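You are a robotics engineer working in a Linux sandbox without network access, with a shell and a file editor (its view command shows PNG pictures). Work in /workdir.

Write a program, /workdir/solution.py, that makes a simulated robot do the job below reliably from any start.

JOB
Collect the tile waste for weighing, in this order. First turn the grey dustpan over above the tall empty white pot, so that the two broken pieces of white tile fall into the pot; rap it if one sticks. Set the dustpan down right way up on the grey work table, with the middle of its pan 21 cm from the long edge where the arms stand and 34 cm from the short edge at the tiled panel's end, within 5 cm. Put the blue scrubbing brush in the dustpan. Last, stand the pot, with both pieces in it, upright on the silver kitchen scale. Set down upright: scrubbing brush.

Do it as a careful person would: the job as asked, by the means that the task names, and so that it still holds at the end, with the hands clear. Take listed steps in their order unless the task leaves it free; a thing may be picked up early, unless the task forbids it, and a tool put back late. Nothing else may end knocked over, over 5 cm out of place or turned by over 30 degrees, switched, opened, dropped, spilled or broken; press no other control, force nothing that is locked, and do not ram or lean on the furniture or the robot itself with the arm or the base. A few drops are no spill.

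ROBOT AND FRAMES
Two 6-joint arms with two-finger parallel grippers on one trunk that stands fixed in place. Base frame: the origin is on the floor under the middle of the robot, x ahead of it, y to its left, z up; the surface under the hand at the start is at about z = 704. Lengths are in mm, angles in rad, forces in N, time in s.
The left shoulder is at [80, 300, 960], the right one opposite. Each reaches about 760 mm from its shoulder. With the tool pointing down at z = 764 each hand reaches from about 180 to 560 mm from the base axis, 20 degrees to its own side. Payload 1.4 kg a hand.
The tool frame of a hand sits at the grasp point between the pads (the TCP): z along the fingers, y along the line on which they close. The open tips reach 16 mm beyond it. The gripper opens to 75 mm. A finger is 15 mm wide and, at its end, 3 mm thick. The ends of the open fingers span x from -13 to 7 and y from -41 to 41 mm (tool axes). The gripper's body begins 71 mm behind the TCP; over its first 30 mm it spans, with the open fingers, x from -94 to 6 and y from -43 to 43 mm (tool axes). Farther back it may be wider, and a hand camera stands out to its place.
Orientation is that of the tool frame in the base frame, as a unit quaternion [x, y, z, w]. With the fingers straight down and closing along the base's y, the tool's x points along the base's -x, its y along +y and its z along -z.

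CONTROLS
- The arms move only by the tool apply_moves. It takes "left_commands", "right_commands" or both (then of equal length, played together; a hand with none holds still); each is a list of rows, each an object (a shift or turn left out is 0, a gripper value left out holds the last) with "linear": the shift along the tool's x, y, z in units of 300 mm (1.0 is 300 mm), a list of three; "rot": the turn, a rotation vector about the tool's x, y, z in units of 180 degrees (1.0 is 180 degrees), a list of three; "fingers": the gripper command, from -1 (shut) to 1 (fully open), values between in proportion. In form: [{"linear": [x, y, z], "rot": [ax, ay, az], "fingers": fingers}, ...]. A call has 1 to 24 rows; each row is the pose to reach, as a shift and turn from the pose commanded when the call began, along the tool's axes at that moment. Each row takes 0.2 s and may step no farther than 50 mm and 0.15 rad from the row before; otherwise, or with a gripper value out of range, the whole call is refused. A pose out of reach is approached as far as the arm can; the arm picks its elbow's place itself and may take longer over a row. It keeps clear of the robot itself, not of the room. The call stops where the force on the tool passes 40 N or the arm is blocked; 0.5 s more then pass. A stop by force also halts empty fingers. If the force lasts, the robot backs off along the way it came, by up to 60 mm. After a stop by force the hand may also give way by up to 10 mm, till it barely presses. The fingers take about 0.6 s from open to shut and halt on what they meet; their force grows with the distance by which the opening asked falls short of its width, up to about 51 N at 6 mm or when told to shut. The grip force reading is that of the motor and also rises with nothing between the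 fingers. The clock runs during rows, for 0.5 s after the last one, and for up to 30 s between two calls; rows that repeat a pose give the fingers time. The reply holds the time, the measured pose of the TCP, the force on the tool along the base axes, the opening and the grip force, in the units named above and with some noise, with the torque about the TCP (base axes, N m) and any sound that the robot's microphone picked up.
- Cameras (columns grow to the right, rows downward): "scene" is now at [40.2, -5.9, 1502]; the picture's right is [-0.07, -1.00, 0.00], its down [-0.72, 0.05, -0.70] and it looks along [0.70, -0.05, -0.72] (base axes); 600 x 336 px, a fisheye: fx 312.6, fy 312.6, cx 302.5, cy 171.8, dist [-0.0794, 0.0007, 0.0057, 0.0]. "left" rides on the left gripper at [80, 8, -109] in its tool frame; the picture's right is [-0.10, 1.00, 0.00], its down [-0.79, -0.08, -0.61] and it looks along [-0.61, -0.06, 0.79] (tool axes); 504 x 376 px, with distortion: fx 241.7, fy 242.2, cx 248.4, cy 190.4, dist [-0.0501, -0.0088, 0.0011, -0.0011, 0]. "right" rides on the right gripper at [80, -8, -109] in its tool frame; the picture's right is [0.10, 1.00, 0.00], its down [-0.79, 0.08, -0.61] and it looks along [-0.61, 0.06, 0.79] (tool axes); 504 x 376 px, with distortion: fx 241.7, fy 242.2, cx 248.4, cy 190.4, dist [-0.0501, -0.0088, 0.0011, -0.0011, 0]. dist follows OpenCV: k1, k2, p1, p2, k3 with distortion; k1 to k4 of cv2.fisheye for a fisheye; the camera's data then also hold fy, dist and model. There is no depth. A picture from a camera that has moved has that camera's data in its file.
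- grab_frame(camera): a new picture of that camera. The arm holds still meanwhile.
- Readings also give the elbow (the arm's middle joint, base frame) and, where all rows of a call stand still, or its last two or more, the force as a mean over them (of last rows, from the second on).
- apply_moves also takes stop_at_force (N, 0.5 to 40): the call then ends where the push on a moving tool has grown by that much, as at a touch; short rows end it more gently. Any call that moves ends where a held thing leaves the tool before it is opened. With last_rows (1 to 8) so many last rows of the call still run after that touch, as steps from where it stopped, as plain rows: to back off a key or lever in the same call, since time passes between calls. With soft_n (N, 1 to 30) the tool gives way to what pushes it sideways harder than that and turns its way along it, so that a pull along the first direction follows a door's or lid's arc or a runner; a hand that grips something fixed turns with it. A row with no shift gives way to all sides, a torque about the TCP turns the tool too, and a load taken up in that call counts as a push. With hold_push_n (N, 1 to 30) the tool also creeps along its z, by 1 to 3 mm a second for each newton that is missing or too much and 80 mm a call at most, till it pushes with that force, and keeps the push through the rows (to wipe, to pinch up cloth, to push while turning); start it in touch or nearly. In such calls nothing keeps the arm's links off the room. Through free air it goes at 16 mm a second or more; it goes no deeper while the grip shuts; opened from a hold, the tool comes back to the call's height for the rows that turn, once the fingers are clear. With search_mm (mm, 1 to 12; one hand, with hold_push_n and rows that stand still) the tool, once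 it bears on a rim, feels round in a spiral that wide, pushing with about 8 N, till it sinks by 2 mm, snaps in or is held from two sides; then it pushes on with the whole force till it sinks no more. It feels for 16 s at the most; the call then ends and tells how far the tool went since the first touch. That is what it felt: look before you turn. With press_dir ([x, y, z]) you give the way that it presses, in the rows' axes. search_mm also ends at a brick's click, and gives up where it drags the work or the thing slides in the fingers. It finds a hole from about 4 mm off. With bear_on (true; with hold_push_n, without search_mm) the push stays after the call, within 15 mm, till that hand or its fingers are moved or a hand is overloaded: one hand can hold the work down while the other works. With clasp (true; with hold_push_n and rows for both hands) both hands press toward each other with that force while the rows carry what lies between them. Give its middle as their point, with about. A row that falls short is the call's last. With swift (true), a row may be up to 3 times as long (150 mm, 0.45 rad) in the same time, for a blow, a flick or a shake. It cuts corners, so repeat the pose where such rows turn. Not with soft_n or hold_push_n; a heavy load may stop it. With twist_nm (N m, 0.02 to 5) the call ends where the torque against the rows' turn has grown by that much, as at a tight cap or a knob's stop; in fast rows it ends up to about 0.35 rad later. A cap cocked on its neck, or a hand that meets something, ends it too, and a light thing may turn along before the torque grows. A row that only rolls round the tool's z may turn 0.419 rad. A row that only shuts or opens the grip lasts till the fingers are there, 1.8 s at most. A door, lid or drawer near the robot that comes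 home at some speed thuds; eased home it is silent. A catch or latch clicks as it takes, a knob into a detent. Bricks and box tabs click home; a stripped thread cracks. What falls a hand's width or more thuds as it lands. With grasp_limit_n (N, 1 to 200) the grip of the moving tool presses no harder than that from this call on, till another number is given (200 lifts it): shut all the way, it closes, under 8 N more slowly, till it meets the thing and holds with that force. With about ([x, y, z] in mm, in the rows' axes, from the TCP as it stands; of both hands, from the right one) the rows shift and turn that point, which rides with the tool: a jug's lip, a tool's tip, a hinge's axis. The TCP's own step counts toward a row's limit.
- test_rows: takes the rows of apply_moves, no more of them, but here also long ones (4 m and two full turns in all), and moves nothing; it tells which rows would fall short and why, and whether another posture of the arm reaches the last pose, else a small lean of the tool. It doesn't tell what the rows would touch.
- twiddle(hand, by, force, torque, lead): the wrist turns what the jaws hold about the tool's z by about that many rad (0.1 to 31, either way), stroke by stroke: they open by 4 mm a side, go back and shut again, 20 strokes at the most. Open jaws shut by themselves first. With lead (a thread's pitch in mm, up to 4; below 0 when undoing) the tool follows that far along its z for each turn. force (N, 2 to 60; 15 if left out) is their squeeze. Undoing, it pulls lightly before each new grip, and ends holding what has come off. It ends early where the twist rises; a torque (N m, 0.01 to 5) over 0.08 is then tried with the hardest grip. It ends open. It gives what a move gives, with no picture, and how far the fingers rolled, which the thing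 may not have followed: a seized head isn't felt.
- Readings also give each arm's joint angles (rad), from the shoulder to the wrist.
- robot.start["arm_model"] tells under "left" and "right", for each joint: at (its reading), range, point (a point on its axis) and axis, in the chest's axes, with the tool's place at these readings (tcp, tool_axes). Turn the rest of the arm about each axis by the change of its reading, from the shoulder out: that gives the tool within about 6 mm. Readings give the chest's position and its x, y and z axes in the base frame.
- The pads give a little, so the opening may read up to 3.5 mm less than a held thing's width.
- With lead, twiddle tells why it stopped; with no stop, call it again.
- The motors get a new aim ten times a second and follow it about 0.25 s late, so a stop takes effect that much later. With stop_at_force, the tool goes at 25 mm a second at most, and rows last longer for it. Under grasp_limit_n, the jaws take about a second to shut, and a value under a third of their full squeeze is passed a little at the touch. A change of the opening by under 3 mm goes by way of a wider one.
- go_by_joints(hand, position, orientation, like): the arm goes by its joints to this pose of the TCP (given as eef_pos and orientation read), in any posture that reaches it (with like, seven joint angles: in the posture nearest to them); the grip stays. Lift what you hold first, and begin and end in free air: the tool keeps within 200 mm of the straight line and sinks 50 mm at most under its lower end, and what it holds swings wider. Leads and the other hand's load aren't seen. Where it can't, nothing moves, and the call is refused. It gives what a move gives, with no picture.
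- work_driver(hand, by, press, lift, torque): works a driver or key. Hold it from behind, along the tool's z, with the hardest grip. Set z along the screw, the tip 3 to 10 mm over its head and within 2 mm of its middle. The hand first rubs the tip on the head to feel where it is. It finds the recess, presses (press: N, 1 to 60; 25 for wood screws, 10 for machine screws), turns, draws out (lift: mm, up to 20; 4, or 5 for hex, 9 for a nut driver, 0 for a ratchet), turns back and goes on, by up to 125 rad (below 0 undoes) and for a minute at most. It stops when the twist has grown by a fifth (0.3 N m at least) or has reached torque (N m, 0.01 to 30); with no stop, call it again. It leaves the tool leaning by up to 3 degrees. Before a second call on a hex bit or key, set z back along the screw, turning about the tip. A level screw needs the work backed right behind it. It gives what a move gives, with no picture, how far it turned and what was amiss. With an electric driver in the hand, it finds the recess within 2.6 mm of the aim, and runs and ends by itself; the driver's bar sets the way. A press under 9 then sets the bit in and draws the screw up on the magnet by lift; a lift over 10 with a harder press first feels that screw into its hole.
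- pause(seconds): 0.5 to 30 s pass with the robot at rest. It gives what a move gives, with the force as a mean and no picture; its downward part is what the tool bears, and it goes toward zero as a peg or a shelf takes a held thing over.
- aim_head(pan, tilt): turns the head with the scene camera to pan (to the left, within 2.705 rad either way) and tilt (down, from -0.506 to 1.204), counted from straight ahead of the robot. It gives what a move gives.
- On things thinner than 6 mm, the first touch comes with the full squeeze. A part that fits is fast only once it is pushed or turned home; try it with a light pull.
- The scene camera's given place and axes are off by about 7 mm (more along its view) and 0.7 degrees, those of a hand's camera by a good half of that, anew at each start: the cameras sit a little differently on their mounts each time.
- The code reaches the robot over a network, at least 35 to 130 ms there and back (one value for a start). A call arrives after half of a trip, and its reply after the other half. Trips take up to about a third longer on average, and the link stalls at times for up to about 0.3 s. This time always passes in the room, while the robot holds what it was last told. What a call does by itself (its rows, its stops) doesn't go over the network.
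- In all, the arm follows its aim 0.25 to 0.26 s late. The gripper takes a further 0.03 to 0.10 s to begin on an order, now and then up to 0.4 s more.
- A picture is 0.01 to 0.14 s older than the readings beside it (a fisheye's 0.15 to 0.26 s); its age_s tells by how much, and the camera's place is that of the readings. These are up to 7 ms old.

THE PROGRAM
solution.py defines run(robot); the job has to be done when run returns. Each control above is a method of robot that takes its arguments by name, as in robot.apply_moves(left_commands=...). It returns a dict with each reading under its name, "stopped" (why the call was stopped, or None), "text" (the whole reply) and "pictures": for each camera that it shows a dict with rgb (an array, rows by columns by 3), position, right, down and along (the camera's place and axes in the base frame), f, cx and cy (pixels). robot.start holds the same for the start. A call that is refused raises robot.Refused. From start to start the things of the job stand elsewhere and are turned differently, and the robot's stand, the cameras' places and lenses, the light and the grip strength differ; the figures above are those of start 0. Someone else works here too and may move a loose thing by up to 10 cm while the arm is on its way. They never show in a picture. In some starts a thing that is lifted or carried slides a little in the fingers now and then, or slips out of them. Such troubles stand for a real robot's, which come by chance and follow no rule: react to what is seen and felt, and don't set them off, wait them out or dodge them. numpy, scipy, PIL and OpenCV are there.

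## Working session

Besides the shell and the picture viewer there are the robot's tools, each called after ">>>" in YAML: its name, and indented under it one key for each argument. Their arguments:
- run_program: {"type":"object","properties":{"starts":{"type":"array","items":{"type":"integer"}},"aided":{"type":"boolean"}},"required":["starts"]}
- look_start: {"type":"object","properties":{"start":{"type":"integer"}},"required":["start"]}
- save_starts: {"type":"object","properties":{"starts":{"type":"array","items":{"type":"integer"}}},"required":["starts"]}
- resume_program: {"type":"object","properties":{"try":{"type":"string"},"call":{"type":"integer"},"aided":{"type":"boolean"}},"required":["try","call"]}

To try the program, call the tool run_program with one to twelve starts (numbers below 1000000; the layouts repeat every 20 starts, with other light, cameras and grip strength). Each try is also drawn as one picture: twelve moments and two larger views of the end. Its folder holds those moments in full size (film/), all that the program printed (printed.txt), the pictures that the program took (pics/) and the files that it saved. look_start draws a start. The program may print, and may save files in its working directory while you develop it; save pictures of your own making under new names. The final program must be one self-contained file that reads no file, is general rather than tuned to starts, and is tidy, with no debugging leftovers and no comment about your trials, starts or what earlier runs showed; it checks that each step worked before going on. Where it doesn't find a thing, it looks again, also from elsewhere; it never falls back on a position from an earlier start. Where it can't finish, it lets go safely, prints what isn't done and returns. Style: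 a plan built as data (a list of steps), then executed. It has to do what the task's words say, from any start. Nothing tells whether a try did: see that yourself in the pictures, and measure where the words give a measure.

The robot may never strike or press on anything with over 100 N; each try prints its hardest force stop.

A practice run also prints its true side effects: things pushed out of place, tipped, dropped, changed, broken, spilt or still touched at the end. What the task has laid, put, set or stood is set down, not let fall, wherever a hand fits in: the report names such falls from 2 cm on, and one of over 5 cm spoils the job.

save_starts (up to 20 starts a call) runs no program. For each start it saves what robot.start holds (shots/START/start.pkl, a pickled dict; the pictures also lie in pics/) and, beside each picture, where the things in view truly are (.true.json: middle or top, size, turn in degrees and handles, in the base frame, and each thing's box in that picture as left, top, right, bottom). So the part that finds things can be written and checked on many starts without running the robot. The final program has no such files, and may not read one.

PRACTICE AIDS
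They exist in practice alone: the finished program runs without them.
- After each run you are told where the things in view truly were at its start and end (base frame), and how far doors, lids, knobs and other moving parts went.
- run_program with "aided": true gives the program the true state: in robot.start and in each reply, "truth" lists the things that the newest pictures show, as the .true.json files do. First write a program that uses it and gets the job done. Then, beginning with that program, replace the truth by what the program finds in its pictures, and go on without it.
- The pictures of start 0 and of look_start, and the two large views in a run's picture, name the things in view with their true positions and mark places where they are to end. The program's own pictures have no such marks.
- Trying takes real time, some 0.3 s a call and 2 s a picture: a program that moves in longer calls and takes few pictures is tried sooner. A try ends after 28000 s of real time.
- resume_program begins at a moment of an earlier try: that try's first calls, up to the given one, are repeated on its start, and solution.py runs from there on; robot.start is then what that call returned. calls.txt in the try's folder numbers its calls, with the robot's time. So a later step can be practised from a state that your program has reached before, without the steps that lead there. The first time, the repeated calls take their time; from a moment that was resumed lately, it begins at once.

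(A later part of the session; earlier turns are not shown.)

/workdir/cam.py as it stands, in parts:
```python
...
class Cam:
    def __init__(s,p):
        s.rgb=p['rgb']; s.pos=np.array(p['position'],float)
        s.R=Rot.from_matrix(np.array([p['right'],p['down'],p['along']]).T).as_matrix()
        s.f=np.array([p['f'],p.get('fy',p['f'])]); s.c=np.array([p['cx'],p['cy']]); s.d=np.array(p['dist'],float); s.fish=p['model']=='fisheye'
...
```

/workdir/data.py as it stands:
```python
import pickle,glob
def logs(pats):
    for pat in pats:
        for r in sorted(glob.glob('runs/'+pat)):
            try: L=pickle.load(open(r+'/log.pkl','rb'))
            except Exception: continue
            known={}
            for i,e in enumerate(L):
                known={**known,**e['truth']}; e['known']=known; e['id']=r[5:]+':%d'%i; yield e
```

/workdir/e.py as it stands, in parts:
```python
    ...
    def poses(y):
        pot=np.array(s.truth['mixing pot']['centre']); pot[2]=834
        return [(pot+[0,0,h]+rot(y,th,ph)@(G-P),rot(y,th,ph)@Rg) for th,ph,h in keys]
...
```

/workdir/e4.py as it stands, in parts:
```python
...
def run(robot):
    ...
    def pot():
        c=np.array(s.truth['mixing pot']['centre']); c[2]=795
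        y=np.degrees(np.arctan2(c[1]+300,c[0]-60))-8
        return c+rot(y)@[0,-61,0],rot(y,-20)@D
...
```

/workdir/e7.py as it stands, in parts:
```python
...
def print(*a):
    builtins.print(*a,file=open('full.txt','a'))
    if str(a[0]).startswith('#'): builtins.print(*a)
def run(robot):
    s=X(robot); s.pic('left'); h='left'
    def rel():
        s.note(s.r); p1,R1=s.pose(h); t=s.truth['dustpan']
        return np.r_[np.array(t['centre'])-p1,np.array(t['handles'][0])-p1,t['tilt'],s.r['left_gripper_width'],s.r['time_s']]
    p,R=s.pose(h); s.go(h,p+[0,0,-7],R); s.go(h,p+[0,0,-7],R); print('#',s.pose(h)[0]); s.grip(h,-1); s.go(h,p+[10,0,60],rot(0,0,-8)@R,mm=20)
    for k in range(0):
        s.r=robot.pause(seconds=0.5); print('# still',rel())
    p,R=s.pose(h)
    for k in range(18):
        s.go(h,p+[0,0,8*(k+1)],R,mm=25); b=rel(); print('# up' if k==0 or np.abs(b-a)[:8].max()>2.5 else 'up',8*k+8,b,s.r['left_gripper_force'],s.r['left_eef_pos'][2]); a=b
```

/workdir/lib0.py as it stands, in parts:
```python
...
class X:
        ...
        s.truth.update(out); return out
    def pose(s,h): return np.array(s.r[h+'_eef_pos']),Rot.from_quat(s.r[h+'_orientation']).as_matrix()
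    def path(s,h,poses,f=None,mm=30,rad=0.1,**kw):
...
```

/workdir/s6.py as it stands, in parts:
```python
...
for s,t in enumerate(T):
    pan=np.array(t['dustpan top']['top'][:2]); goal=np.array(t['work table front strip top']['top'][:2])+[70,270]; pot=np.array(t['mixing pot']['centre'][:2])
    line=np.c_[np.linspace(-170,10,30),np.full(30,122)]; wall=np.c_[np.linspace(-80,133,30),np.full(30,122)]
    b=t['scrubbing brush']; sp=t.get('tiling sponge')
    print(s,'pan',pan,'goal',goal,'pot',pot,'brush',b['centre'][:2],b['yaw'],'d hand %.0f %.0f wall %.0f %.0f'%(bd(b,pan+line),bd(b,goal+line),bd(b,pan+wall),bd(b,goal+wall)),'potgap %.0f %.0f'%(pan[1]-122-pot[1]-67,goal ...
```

View /workdir/pics/a.png

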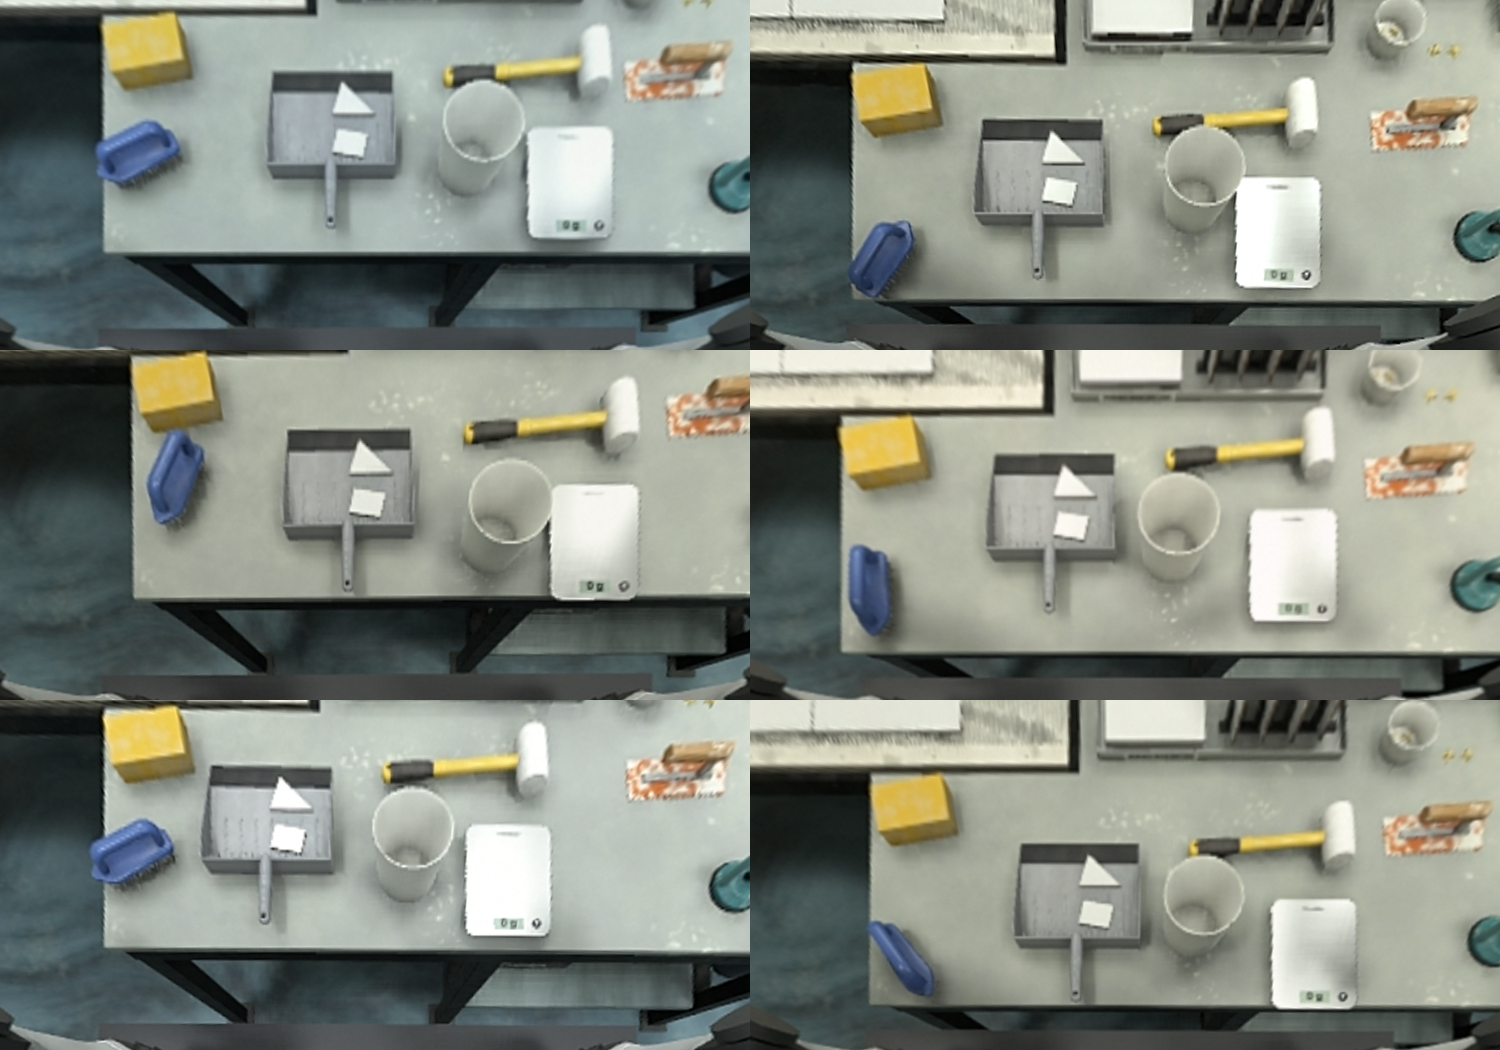

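```bash
cd /workdir && python3 - <<'EOF'
import numpy as np,cv2
from data import logs
from cam import Cam
ims=[]
for e in logs(['009_start*','012_start*','013_start*']):
    if e['cam']=='scene' or 'scrubbing brush' not in e['truth'] or e.get('tag') not in('pan_hover','pan_pre','brush_hover','pan_placed','dustpan hover','scrubbing brush hover','pan_down'): continue
    b=e['truth']['scrubbing brush']['box']
    if b[0]<5 or b[2]>498 or b[1]<5 or b[3]>370 or max(b[2]-b[0],b[3]-b[1])<105: continue
    cx,cy=(b[0]+b[2])//2,(b[1]+b[3])//2; r=max(b[2]-b[0],b[3]-b[1])*0.62
    M=np.array([[-125/r,0,125+cx*125/r],[0,-125/r,125+cy*125/r]]); ims.append(cv2.warpAffine(e['pic']['rgb'][:,:,::-1],M,(250,250),flags=cv2.INTER_CUBIC))
print(len(ims)); ims=ims[:18]
while len(ims)%6: ims.append(ims[0]*0)
cv2.imwrite('pics/a.png',np.vstack([np.hstack(ims[i:i+6]) for i in range(0,len(ims),6)]))
EOF
```

```text
Traceback (most recent call last):
  File "<stdin>", line 7, in <module>
KeyError: 'box'
```

View /workdir/pics/a.png

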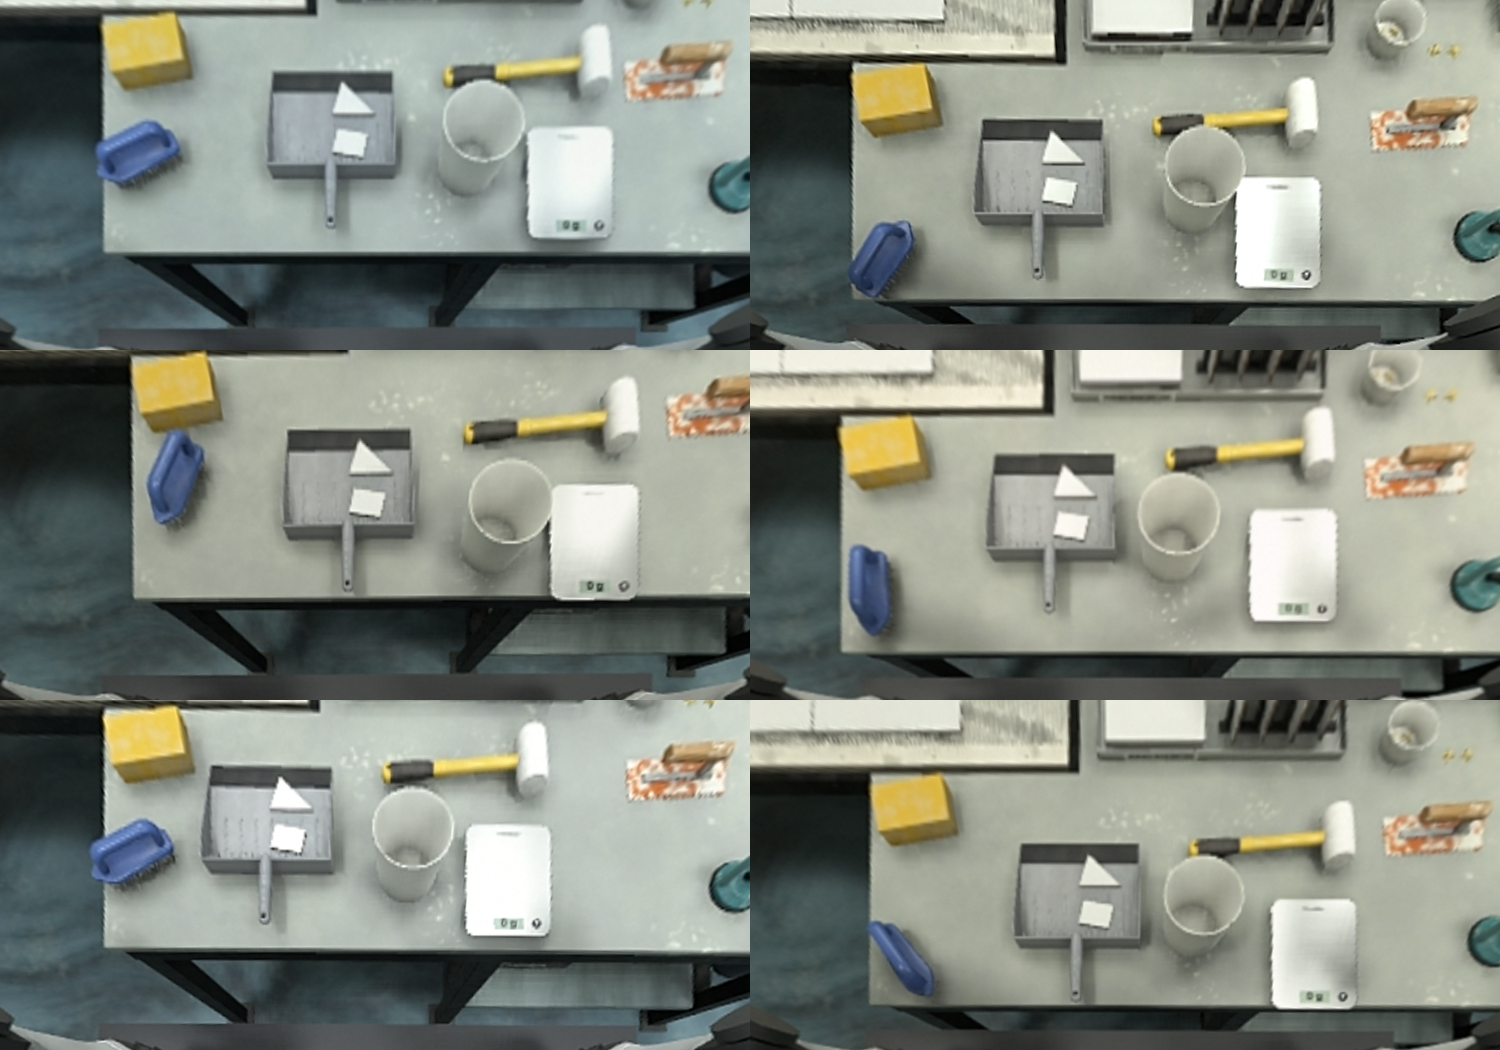

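```bash
cd /workdir && python3 - <<'EOF'
import numpy as np,cv2
from data import logs
ims=[]
for e in logs(['009_start*','012_start*','013_start*']):
    if e['cam']=='scene' or e.get('tag') not in('pan_hover','pan_pre','brush_hover','pan_placed','dustpan hover','scrubbing brush hover','pan_down'): continue
    f=e['pic']['rgb'].astype(float); m=(f[...,2]-np.maximum(f[...,0],f[...,1])>0.25*f[...,2]+6).astype('u1')
    n,lab,st,_=cv2.connectedComponentsWithStats(m)
    if n<2: continue
    x,y,w,h,a=st[1+st[1:,4].argmax()]; b=(x,y,x+w,y+h)
    if b[0]<3 or b[2]>501 or b[1]<3 or b[3]>373 or max(w,h)<90: continue
    cx,cy=(b[0]+b[2])//2,(b[1]+b[3])//2; r=max(w,h)*0.65
    M=np.array([[-125/r,0,125+cx*125/r],[0,-125/r,125+cy*125/r]]); ims.append(cv2.warpAffine(e['pic']['rgb'][:,:,::-1],M,(250,250),flags=cv2.INTER_CUBIC))
print(len(ims)); ims=ims[:12]
while len(ims)%6: ims.append(ims[0]*0)
cv2.imwrite('pics/b.png',np.vstack([np.hstack(ims[i:i+6]) for i in range(0,len(ims),6)]))
EOF
```

```text
20
```

View /workdir/pics/b.png

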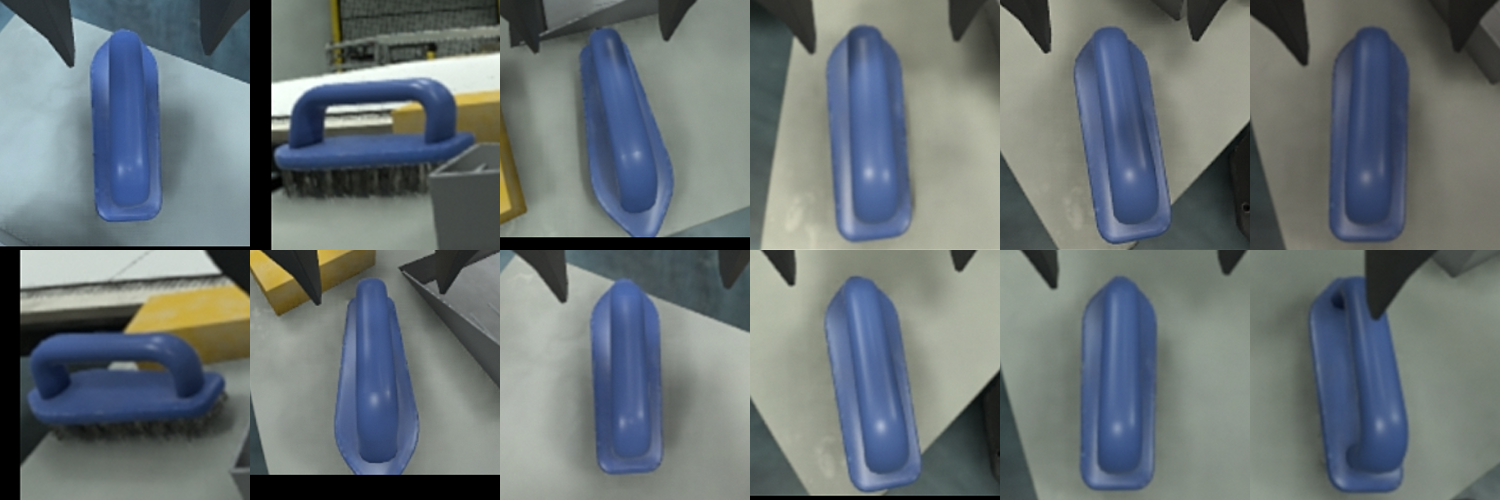

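```bash
cd /workdir && cat > p1_geometry.py <<'EOF'
import cv2
import numpy as np
from scipy.spatial import ConvexHull
from scipy.spatial.transform import Rotation

# ---------------------------------------------------------------- frames (mm, degrees)

TABLE_Z = 704.0
SIDE = {"left": 1, "right": -1}
inv, norm = np.linalg.inv, np.linalg.norm


def frame(position=(0, 0, 0), rotation=np.eye(3)):
    pose = np.eye(4)
    pose[:3, :3], pose[:3, 3] = rotation, position
    return pose


def shift(x=0.0, y=0.0, z=0.0):
    return frame((x, y, z))


def turn(yaw=0.0, pitch=0.0, roll=0.0):
    return frame(rotation=Rotation.from_euler("ZYX", [yaw, pitch, roll], degrees=True).as_matrix())


def on_table(x, y, yaw=0.0):
    return shift(x, y, TABLE_Z) @ turn(yaw)


def place(pose, points):
    return np.asarray(points, float) @ pose[:3, :3].T + pose[:3, 3]


def twisted(pose, twist):
    """The pose shifted and turned (rad) about its own origin, along the base axes."""
    return frame(pose[:3, 3] + twist[:3], Rotation.from_rotvec(twist[3:]).as_matrix() @ pose[:3, :3])


def yaw_of(pose):
    return np.degrees(np.arctan2(pose[1, 0], pose[0, 0]))


def tilt_of(pose):
    return np.degrees(np.arccos(np.clip(pose[2, 2], -1, 1)))


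def apart(a, b):
    """Distance and angle between two poses."""
    angle = Rotation.from_matrix(a[:3, :3].T @ b[:3, :3]).magnitude()
    return norm(a[:3, 3] - b[:3, 3]), np.degrees(angle)


def unit(vectors):
    return vectors / (norm(vectors, axis=-1, keepdims=True) + 1e-9)


def box(xs, ys, zs):
    return np.array([(x, y, z) for x in xs for y in ys for z in zs], float)


def ring(radius, z, count=36):
    a = np.linspace(0, 2 * np.pi, count + 1)
    return np.c_[radius * np.cos(a), radius * np.sin(a), np.full(count + 1, z)]


def shell(points):
    """The triangles of the convex hull."""
    return points[ConvexHull(points).simplices]


def fan(polygon):
    return np.array([(polygon[0], a, b) for a, b in zip(polygon[1:], polygon[2:])], float)


def along(polyline, step):
    """Evenly spaced points on a polyline, and its direction at each."""
    polyline = np.asarray(polyline, float)
    legs = np.diff(polyline, axis=0)
    ends = np.cumsum(norm(legs, axis=1))
    count = max(1, round(ends[-1] / step))
    at = (np.arange(count) + 0.5) * ends[-1] / count
    leg = np.searchsorted(ends, at)
    tangents = unit(legs[leg])
    return polyline[leg + 1] - tangents * (ends[leg] - at)[:, None], tangents


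def hidden(eye, points, triangles, slack=4.0):
    """Which points lie behind one of the triangles, seen from the eye."""
    if not len(triangles):
        return np.zeros(len(points), bool)
    a, b, c = np.moveaxis(triangles - eye, 1, 0)
    rays = points - eye
    weights = np.stack([rays @ np.cross(b, c).T, rays @ np.cross(c, a).T, rays @ np.cross(a, b).T])
    weights /= np.einsum("ij,ij->i", a, np.cross(b, c)) + 1e-9
    beyond = weights.sum(0) > 1 + slack / norm(rays, axis=1)[:, None]
    return ((weights >= 0).all(0) & beyond).any(1)
EOF
cat > p2_models.py <<'EOF'


# ---------------------------------------------------------------- shapes of the things

class Shape:
    """A thing in its own frame: its creases, the convex parts that give its outline, its walls.

    A crease is a polyline with a sign: +1 if it is brighter to its left, -1 if darker, 0 if unknown.
    """

    def __init__(self, creases=(), parts=(), walls=(), blue=False):
        self.creases, self.parts, self.blue = creases, parts, blue
        self.walls = np.concatenate(walls) if len(walls) else np.zeros((0, 3, 3))

    def edges(self, eye, step):
        """Points on the edges seen from the eye, their directions and their signs."""
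        found = []
        for line, sign in self.creases:
            points, tangents = along(line, step)
            found.append(np.c_[points, tangents, np.full(len(points), sign)][~hidden(eye, points, self.walls)])
        if self.parts:
            ahead = unit(self.parts[0].mean(0) - eye)
            across = unit(np.cross(ahead, np.eye(3)[np.abs(ahead).argmin()]))
            axes = np.c_[across, np.cross(across, ahead)]

            def flat(points):
                return (points - eye) @ axes / np.maximum((points - eye) @ ahead, 5)[:, None]

            hulls = [ConvexHull(flat(part)) for part in self.parts]
            for part, hull in zip(self.parts, hulls):
                points, tangents = along(part[np.r_[hull.vertices, hull.vertices[0]]], step)
                free = np.ones(len(points), bool)
                for other in hulls:
                    if other is not hull:
                        free &= (flat(points) @ other.equations[:, :2].T + other.equations[:, 2]).max(1) > 0
                found.append(np.c_[points, tangents, np.full(len(points), int(self.blue))][free])
        found = np.concatenate(found)
        return found[:, :3], found[:, 3:6], found[:, 6]


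def dustpan_shape():
    """Origin under the middle of the pan, x toward the lip."""
    back, lip, half, high = -80, 133, 122, 46
    sides = [[(back, y, 0), (back, y, high), (-25, y, high - 1), (lip, y, 1)] for y in (half, -half)]
    rear = box([back], [half, -half], [0, high])[[0, 1, 3, 2]]
    floor = box([back, lip], [half, -half], [1])[[0, 1, 3, 2]]
    handle = np.r_[box([back], [-9, 9], [36, 50]), box([-205], [-10, 10], [45, 61])]
    lines = [side + side[:1] for side in sides] + [rear[[1, 2]], rear[[0, 3]], floor[[2, 3]]]
    lines += [[(95, half - 3, 5), (95, 3 - half, 5)]]
    return Shape([(line, 0) for line in lines], [handle], [fan(w) for w in sides + [rear, floor]] + [shell(handle)])


def pot_shape():
    """Origin under its middle; the rim shows as a bright ring."""
    top, bottom = ring(POT_RADIUS, POT_HEIGHT), ring(54, 2)
    walls = [fan([top[i], top[i + 1], bottom[i + 1], bottom[i]]) for i in range(36)]
    return Shape([(top, 1), (ring(POT_RADIUS - 3.5, POT_HEIGHT), -1)], [np.r_[top, bottom]], walls)


def brush_shape():
    """Its blue parts; origin under its middle, x toward the pointed end."""
    plan = [(-81, 20), (-78, 27), (-70, 30), (30, 31), (45, 28), (62, 19), (76, 8), (81, 0)]
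    back = np.array([(x, y * s, z) for x, y in plan for s in (1, -1) for z in (26, 35)], float)

    def section(x, z, lean):
        a = np.linspace(0, 2 * np.pi, 12, endpoint=False)
        return place(shift(x, 0, z) @ turn(0, lean), np.c_[0 * a, 12.5 * np.cos(a), 9 * np.sin(a)])

    loop = [section(*s) for s in [(-60, 36, 90), (-60, 58, 90), (-55, 70, 135), (-42, 75, 0),
                                  (23, 75, 0), (36, 70, 45), (41, 58, 90), (41, 36, 90)]]
    return Shape(parts=[back] + [np.concatenate(loop[i:j]) for i, j in ((0, 3), (2, 6), (5, 8))], blue=True)


def scale_shape():
    """Origin under its middle, x away from the display."""
    corner = ring(14, SCALE_HEIGHT, 12)
    quarters = [corner[3 * i:3 * i + 4] + (96 * x, 71 * y, 0) for i, (x, y) in enumerate([(1, 1), (-1, 1), (-1, -1), (1, -1)])]
    return Shape([(np.concatenate(quarters + [quarters[0][:1]]), 1)])


POT_RADIUS, POT_HEIGHT, SCALE_HEIGHT = 67.0, 130.0, 18.0
SHAPES = {"dustpan": dustpan_shape(), "pot": pot_shape(), "brush": brush_shape(), "scale": scale_shape(),
          "table": Shape([([(330, 0, 0), (0, 0, 0), (0, -900, 0)], 1)])}


def hand_walls(tool, opening):
    """Triangles around the fingers and the gripper's body, a little oversize."""
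    inner = opening / 2 - 4
    fingers = [np.r_[box([-15, 10], [s * inner, s * (inner + 11)], [20]),
                     box([-94, 12], [s * inner, s * (inner + 33)], [-71])] for s in (1, -1)]
    body = box([-96, 12], [-52, 52], [-68, -200])
    return np.concatenate([shell(place(tool, part)) for part in fingers + [body]])
EOF
cat > p3_vision.py <<'EOF'


# ---------------------------------------------------------------- seeing

class View:
    """One picture with its camera, and the triangles of whatever is known to stand in its way."""

    def __init__(self, picture, blockers=()):
        axes = Rotation.from_matrix(np.c_[picture["right"], picture["down"], picture["along"]])
        self.eye, self.axes = np.array(picture["position"], float), axes.as_matrix()
        self.focal = np.array([picture["f"], picture.get("fy", picture["f"])])
        self.centre = np.array([picture["cx"], picture["cy"]])
        self.dist, self.fisheye = np.array(picture["dist"], float), picture["model"] == "fisheye"
        self.blockers = np.reshape(blockers, (-1, 3, 3))
        self.rgb = np.asarray(picture["rgb"], np.float32)
        red, green, blue = np.moveaxis(100 * np.log(cv2.GaussianBlur(self.rgb, (0, 0), 0.7) + 12), 2, 0)
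        self.tones = np.dstack([(red + green + blue) / 3, red - green, blue - green])
        self.blueness = np.clip(np.minimum(blue - green, blue - red - 10), 0, 60)[..., None]

    def project(self, points):
        x, y, z = np.moveaxis((points - self.eye) @ self.axes, -1, 0)
        k = self.dist
        if self.fisheye:
            r = np.hypot(x, y) + 1e-9
            angle = np.arctan2(r, z)
            gain = angle * np.polyval(np.r_[k[::-1], 1], angle ** 2) / r
            u, v = x * gain, y * gain
        else:
            x, y = x / np.maximum(z, 1e-3), y / np.maximum(z, 1e-3)
            r2 = np.minimum(x * x + y * y, 3.0)
            gain = np.polyval([k[4], k[1], k[0], 1], r2)
            u = x * gain + 2 * k[2] * x * y + k[3] * (r2 + 2 * x * x)
            v = y * gain + 2 * k[3] * x * y + k[2] * (r2 + 2 * y * y)
        return np.stack([u, v], -1) * self.focal + self.centre

    def shows(self, points):
        pixels = self.project(points)
        inside = ((pixels > 2) & (pixels < np.array(self.rgb.shape[1::-1]) - 3)).all(-1)
        return inside & ~hidden(self.eye, points, self.blockers, 0)

    def sample(self, image, pixels):
        pixels = pixels.astype(np.float32)
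        out = cv2.remap(image, pixels[..., 0], pixels[..., 1], cv2.INTER_LINEAR, borderMode=cv2.BORDER_REPLICATE)
        return out.reshape(pixels.shape[:2] + (-1,))

    def slopes(self, shape):
        image = self.blueness if shape.blue else self.tones
        return [cv2.Sobel(image, cv2.CV_32F, *order, scale=1 / 8) for order in ((1, 0), (0, 1))]


def edge_strength(slope_u, slope_v, normal, sign):
    """How much like an edge with this normal and sign the picture is, in percent a pixel."""
    across = slope_u * normal[..., :1] + slope_v * normal[..., 1:]
    lengthwise = slope_u * normal[..., 1:] - slope_v * normal[..., :1]
    strength = np.where(sign == 0, norm(across, axis=-1), sign * across[..., 0])
    return np.maximum(strength - 0.7 * norm(lengthwise, axis=-1), 0)


def merit(strength, shape):
    return strength ** 2 / (strength ** 2 + (4.0 if shape.blue else 1.5) ** 2)


def left_of(directions):
    """Normals to the left of directions in a picture, whose rows run downward."""
    return unit(directions[..., ::-1] * (1, -1))


def candidates(view, shape, xs, ys, yaws, count=4):
    """The likeliest poses of a thing that stands on the table, by trying all places and turns."""
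    cell, pad, bins = 4, 60 if shape is not SHAPES["table"] else 240, 24
    rows, cols = (np.arange(lo - pad * cell, hi + pad * cell, cell) for lo, hi in (xs, ys))
    size = len(rows) - 2 * pad, len(cols) - 2 * pad
    grid = np.stack(np.meshgrid(rows, cols, [TABLE_Z], indexing="ij"), -1)[:, :, 0]
    slopes, levels, maps = view.slopes(shape), {}, {}

    def response(level, heading, sign):
        if level not in levels:
            pixels = view.project(grid + (0, 0, level))
            levels[level] = [view.sample(s, pixels) for s in slopes] + list(np.gradient(pixels, axis=(0, 1)))
        if (level, heading, sign) not in maps:
            slope_u, slope_v, by_x, by_y = levels[level]
            angle = 2 * np.pi * heading / bins
            normal = left_of(by_x * np.cos(angle) + by_y * np.sin(angle))
            score = merit(edge_strength(slope_u, slope_v, normal, sign), shape).astype(np.float32)
            maps[level, heading, sign] = cv2.blur(cv2.dilate(score, np.ones((3, 3))), (3, 3))
        return maps[level, heading, sign]

    best, best_yaw = np.zeros(size), np.zeros(size)
    for yaw in yaws:
        pose = on_table(np.mean(xs), np.mean(ys), yaw)
        points, tangents, signs = shape.edges(place(inv(pose), view.eye), 14)
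        level = np.abs(tangents[:, 2]) < 0.5
        points, tangents = place(turn(yaw), points[level]), place(turn(yaw), tangents[level])
        total = np.zeros(size, np.float32)
        for (x, y, z), tangent, sign in zip(points, tangents, signs[level]):
            heading = round(np.arctan2(tangent[1], tangent[0]) / (2 * np.pi) * bins) % (bins if sign else bins // 2)
            i, j = pad + round(x / cell), pad + round(y / cell)
            total += response(15 * round(z / 15), heading, sign)[i:i + size[0], j:j + size[1]]
        total /= len(points)
        best_yaw[total > best] = yaw
        best = np.maximum(best, total)
    peaks = np.argwhere(best == cv2.dilate(best, np.ones((7, 7))))
    peaks = peaks[np.argsort(-best[tuple(peaks.T)])[:count]]
    return [on_table(rows[i + pad], cols[j + pad], best_yaw[i, j]) for i, j in peaks]


def doubt(pose, mm=(0, 0, 0), degrees=(0, 0, 0), pivot=None):
    """The covariance of a pose that may be off by so much, turning about the pivot."""
    lever = np.zeros(3) if pivot is None else pose[:3, 3] - pivot
    moves = np.diag(np.r_[np.broadcast_to(mm, 3), np.radians(np.broadcast_to(degrees, 3))])
    moves[3:, :3] = np.cross(moves[3:, 3:], lever)
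    return moves.T @ moves


def fit(view, shape, guess, covariance):
    """The pose near the guess at which the shape's edges lie best on the picture's, and how well (0 to 1)."""
    rng = np.random.default_rng(0)
    root = np.linalg.cholesky(covariance + doubt(guess, 0.1, 0.02))
    slopes, state, quality = view.slopes(shape), np.zeros(6), 0.0
    for spread in (1.0, 0.35, 0.12):
        pose = twisted(guess, root @ state)
        step = np.clip(norm(view.eye - pose[:3, 3]) / 60, 4, 7)
        local, tangents, signs = shape.edges(place(inv(pose), view.eye), step)
        seen = view.shows(place(pose, local))
        if seen.sum() < 20:
            return pose, 0.0
        local, tangents, signs = local[seen], tangents[seen], signs[seen]
        pixels = view.project(place(pose, local))
        normals = left_of(view.project(place(pose, local + tangents)) - pixels)
        nudged = [view.project(place(twisted(guess, root @ (state + 0.01 * e)), local)) for e in np.eye(6)]
        jacobian = np.array([((p - pixels) * normals).sum(1) / 0.01 for p in nudged])

        reach = np.clip(3 * spread * norm(jacobian, axis=0).max(), 5, 70)
        offsets = np.arange(-reach, reach, 0.5)
        strip = pixels[:, None] + offsets[:, None] * normals[:, None]
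        runs = [np.mean([view.sample(s, strip + k * left_of(normals)[:, None]) for k in (-1.5, 0, 1.5)], 0) for s in slopes]
        strength = edge_strength(*runs, normals[:, None], signs[:, None]).astype(np.float32)
        ridges = merit(strength, shape) * (strength >= cv2.dilate(strength, np.ones((1, 5))))
        tops = np.argsort(-ridges, axis=1)[:, :10]
        heights, gaps = np.take_along_axis(ridges, tops, 1)[..., None], (offsets - offsets[tops][..., None]) ** 2

        crowd = spread * rng.standard_normal((1500, 6)) * 1.2
        for _ in range(9):
            blur = np.maximum(0.3 * (crowd @ jacobian).std(0), 1.0)[:, None, None]
            profiles = (heights * np.exp(-gaps / (2 * blur ** 2))).max(1)
            index = np.clip(np.rint((crowd @ jacobian + reach) * 2), 0, len(offsets) - 1).astype(int)
            match = profiles[np.arange(len(local)), index].mean(1)
            order = np.argsort(-(match - 0.006 * ((state + crowd) ** 2).sum(1)))[:75]
            elite, quality = crowd[order], match[order[0]]
            a, b, c = elite[rng.integers(len(elite), size=(3, 900))]
            crowd = np.r_[elite, a + 0.6 * (b - c)]
        state = state + elite[:10].mean(0)
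    return twisted(guess, root @ state), quality
EOF
cat > dev.py <<'EOF'
exec(''.join(open(f).read() for f in ('p1_geometry.py','p2_models.py','p3_vision.py')))
from data import logs
import time
np.set_printoptions(precision=1,suppress=True,linewidth=200)
def tool(r,h): return frame(r[h+'_eef_pos'],Rotation.from_quat(r[h+'_orientation']).as_matrix())
def view_of(e):
    return View(e['pic'],np.concatenate([hand_walls(tool(e['r'],h),e['r'][h+'_gripper_width']) for h in SIDE]))
def true_pose(e,n):
    t=e['known']
    if n=='dustpan': d=t['dustpan']; return on_table(*d['centre'][:2],d['yaw'])@shift(38)
    if n=='pot': return on_table(*t['mixing pot']['centre'][:2])
    if n=='brush': d=t['scrubbing brush']; return on_table(*d['centre'][:2],d['yaw'])
    if n=='scale': d=t['kitchen scale']; return on_table(*d['centre'][:2],d['yaw']+90)
    if n=='table': d=t['work table front strip top']['top']; return on_table(d[0]-140,d[1]+610)
def draw(v,items,scale=1,crop=None,flip=False,walls=False):
    im=cv2.resize(v.rgb[:,:,::-1].astype('u1'),None,fx=scale,fy=scale,interpolation=cv2.INTER_CUBIC)
    if walls:
        for t in v.blockers:
            for a,b in((0,1),(1,2),(2,0)):
                P=np.linspace(t[a],t[b],20); P=P[(P-v.eye)@v.axes[:,2]>10]
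                for u in (v.project(P)+.5)*scale: cv2.circle(im,tuple(np.clip(u,-9,9999).astype(int)),0,(0,255,255),-1)
    for n,T,col in items:
        p=place(T,SHAPES[n].edges(place(inv(T),v.eye),5 if v.fisheye else 3)[0]); p=p[v.shows(p)]
        for u in (v.project(p)+.5)*scale: cv2.circle(im,tuple(u.astype(int)),1,col,-1)
    if crop: im=im[int(crop[1]*scale):int(crop[3]*scale),int(crop[0]*scale):int(crop[2]*scale)]
    return np.ascontiguousarray(im[::-1,::-1] if flip else im)
def sheet(ims,cols,out='pics/a.png'):
    ims=list(ims)
    while len(ims)%cols: ims.append(ims[0]*0)
    cv2.imwrite(out,np.vstack([np.hstack(ims[i:i+cols]) for i in range(0,len(ims),cols)]))
EOF
cat > t1.py <<'EOF'
from dev import *
REG={'dustpan':((330,720),(-250,480),range(-180,180,6)),'pot':((300,720),(-520,300),[0]),'scale':((260,680),(-620,100),range(-90,90,6)),'brush':((240,720),(-100,620),range(-180,180,10)),'table':((160,440),(380,700),range(-20,21,2))}
ims=[]
for e in logs(['009*','012_start2?']):
    if e.get('tag')!='survey': continue
    v=view_of(e); out=[]; items=[]
    for n in REG:
        t0=time.time(); C=candidates(v,SHAPES[n],*REG[n]); t1=time.time()
        F=[fit(v,SHAPES[n],c,doubt(c,(6,6,2),(.4,.4,3))) for c in C]
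        T,q=max(F,key=lambda f:f[1]); tt=true_pose(e,n); others=[f[1] for f in F if apart(f[0],T)[0]>15]
        out.append(f"{n[:3]} {(T-tt)[:2,3].round()} {0 if n=='pot' else (yaw_of(T)-yaw_of(tt)+180)%360-180:.0f} q{q:.2f}/{max(others+[0]):.2f} {time.time()-t0:.1f}s"); items.append((n,T,(0,0,255)))
    print(e['id'],' | '.join(out)); ims.append(draw(v,items,2.2,(90,90,430,270)))
sheet(ims[:4],2)
EOF
python3 t1.py
```

```text
009_start1:0 dus [-8. 14.] 0 q0.80/0.51 3.9s | pot [-7. 17.] 0 q0.62/0.30 3.1s | sca [-4. 19.] -0 q0.82/0.55 1.2s | bru [-3. 15.] 3 q0.63/0.06 1.1s | tab [0. 5.] -0 q0.91/0.76 2.0s
009_start13:0 dus [ 8. 14.] -0 q0.82/0.55 3.5s | pot [4. 5.] 0 q0.57/0.30 2.5s | sca [4. 7.] -0 q0.89/0.65 1.2s | bru [15. 21.] 3 q0.64/0.25 1.1s | tab [15. 16.] -1 q0.85/0.71 2.0sTraceback (most recent call last):
  File "/workdir/t1.py", line 10, in <module>
    T,q=max(F,key=lambda f:f[1]); tt=true_pose(e,n); others=[f[1] for f in F if apart(f[0],T)[0]>15]
                                     ~~~~~~~~~^^^^^
  File "/workdir/dev.py", line 13, in true_pose
    if n=='scale': d=t['kitchen scale']; return on_table(*d['centre'][:2],d['yaw']+90)
                     ~^^^^^^^^^^^^^^^^^
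KeyError: 'kitchen scale'
```

View /workdir/pics/a.png

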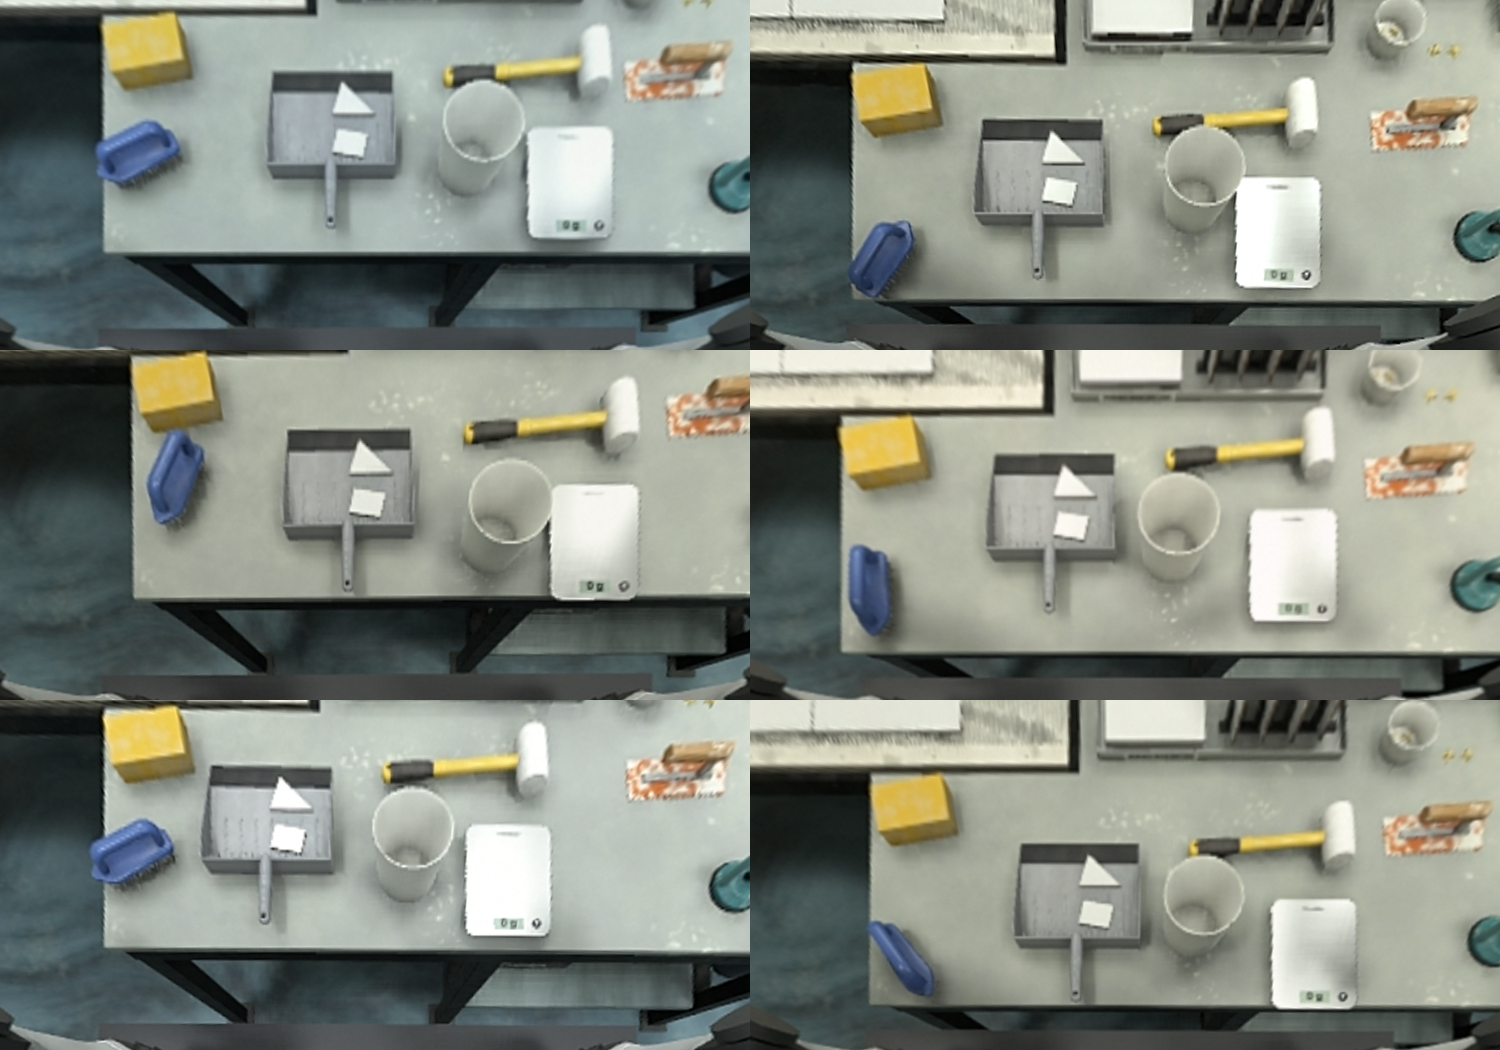

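```bash
cd /workdir && sed -i "s/d=t\['kitchen scale'\]; return on_table(\*d\['centre'\]\[:2\],d\['yaw'\]+90)/d=t['kitchen scale pan top']; return on_table(*d['top'][:2],d['yaw']+90)@shift(-18)/" dev.py && python3 t1.py
```

```text
009_start1:0 dus [-8. 14.] 0 q0.80/0.51 3.7s | pot [-7. 17.] 0 q0.62/0.30 2.8s | sca [-4. 19.] -0 q0.82/0.55 1.2s | bru [-3. 15.] 3 q0.63/0.06 1.1s | tab [0. 5.] -0 q0.91/0.76 2.1s
009_start13:0 dus [ 8. 14.] -0 q0.82/0.55 3.3s | pot [4. 5.] 0 q0.57/0.30 2.5s | sca [4. 7.] -0 q0.89/0.65 1.2s | bru [15. 21.] 3 q0.64/0.25 1.1s | tab [15. 16.] -1 q0.85/0.71 1.9s
009_start14:0 dus [ 9. 15.] 0 q0.79/0.51 3.2s | pot [ 4. 11.] 0 q0.58/0.26 2.6s | sca [7. 9.] -0 q0.93/0.69 1.1s | bru [13. 24.] -3 q0.66/0.20 1.1s | tab [13. 15.] -0 q0.91/0.77 1.8s
009_start19:0 dus [-14.  -9.] -0 q0.70/0.47 3.5s | pot [-13.  -2.] 0 q0.67/0.29 2.5s | sca [-12.   0.] -0 q0.69/0.58 1.2s | bru [-12. -12.] 4 q0.49/0.19 1.0s | tab [ -0. -27.] -0 q0.92/0.69 2.0s
009_start2:0 dus [-2. 17.] 0 q0.79/0.48 3.6s | pot [-2. 19.] 0 q0.69/0.34 2.4s | sca [-1. 21.] -0 q0.80/0.50 1.2s | bru [ 7. 17.] -3 q0.67/0.22 1.0s | tab [10.  8.] -0 q0.92/0.77 1.9s
009_start3:0 dus [-4.  4.] 0 q0.81/0.52 3.3s | pot [-1.  2.] 0 q0.52/0.28 2.4s | sca [ 2. -0.] 0 q0.76/0.56 1.3s | bru [-5.  7.] -3 q0.67/0.20 1.1s | tab [-6. -4.] 1 q0.91/0.75 2.0s
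009_start5:0 dus [-8.  3.] 0 q0.74/0.40 3.5s | pot [-8.  4.] 0 q0.69/0.28 2.4s | sca [-6.  6.] -0 q0.86/0.53 1.1s | bru [-4. -7.] 178 q0.59/0.23 1.1s | tab [ 3. -9.] -0 q0.93/0.82 2.0s
009_start8:0 dus [7. 2.] 0 q0.79/0.51 3.7s | pot [ 7. -1.] 0 q0.54/0.29 3.0s | sca [ 9. -6.] -0 q0.84/0.65 1.2s | bru [9. 8.] 5 q0.72/0.20 1.1s | tab [ 6. -5.] 0 q0.88/0.71 2.1s
012_start21:0 dus [ -6. -12.] 0 q0.78/0.48 3.5s | pot [-5. -6.] 0 q0.68/0.27 2.5s | sca [-1. -7.] 0 q0.86/0.62 1.1s | bru [ -6. -13.] 2 q0.65/0.20 1.2s | tab [ -2. -28.] 0 q0.87/0.71 2.2s
012_start22:0 dus [-0. -2.] 0 q0.75/0.43 3.5s | pot [-3.  0.] 0 q0.65/0.33 2.3s | sca [1. 0.] 0 q0.88/0.54 1.1s | bru [ 5. -3.] -5 q0.64/0.19 1.1s | tab [  8. -14.] -0 q0.90/0.77 2.0s
012_start23:0 dus [-7. -4.] 0 q0.79/0.53 3.7s | pot [-4. -3.] 0 q0.58/0.30 2.4s | sca [-2. -5.] 0 q0.78/0.64 1.1s | bru [-4. -3.] -3 q0.66/0.13 1.1s | tab [ -3. -15.] 0 q0.93/0.73 2.0s
012_start24:0 dus [-6. -8.] 0 q0.74/0.48 3.2s | pot [-3. -7.] 0 q0.61/0.28 2.4s | sca [-3. -9.] -0 q0.93/0.58 1.1s | bru [-3. -8.] 3 q0.68/0.21 1.1s | tab [  4. -21.] -0 q0.96/0.80 1.9s
012_start26:0 dus [ 2. 10.] 0 q0.78/0.50 3.5s | pot [-1. 10.] 0 q0.66/0.30 2.4s | sca [ 3. 13.] -0 q0.87/0.58 1.2s | bru [ 6. 15.] 2 q0.66/0.21 0.9s | tab [10.  4.] -0 q0.84/0.70 1.9s
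012_start27:0 dus [3. 2.] 0 q0.80/0.53 3.4s | pot [3. 2.] 0 q0.62/0.33 2.4s | sca [4. 0.] -0 q0.82/0.58 1.2s | bru [4. 5.] 3 q0.70/0.19 1.0s | tab [13. -4.] -0 q0.94/0.76 2.0s
```

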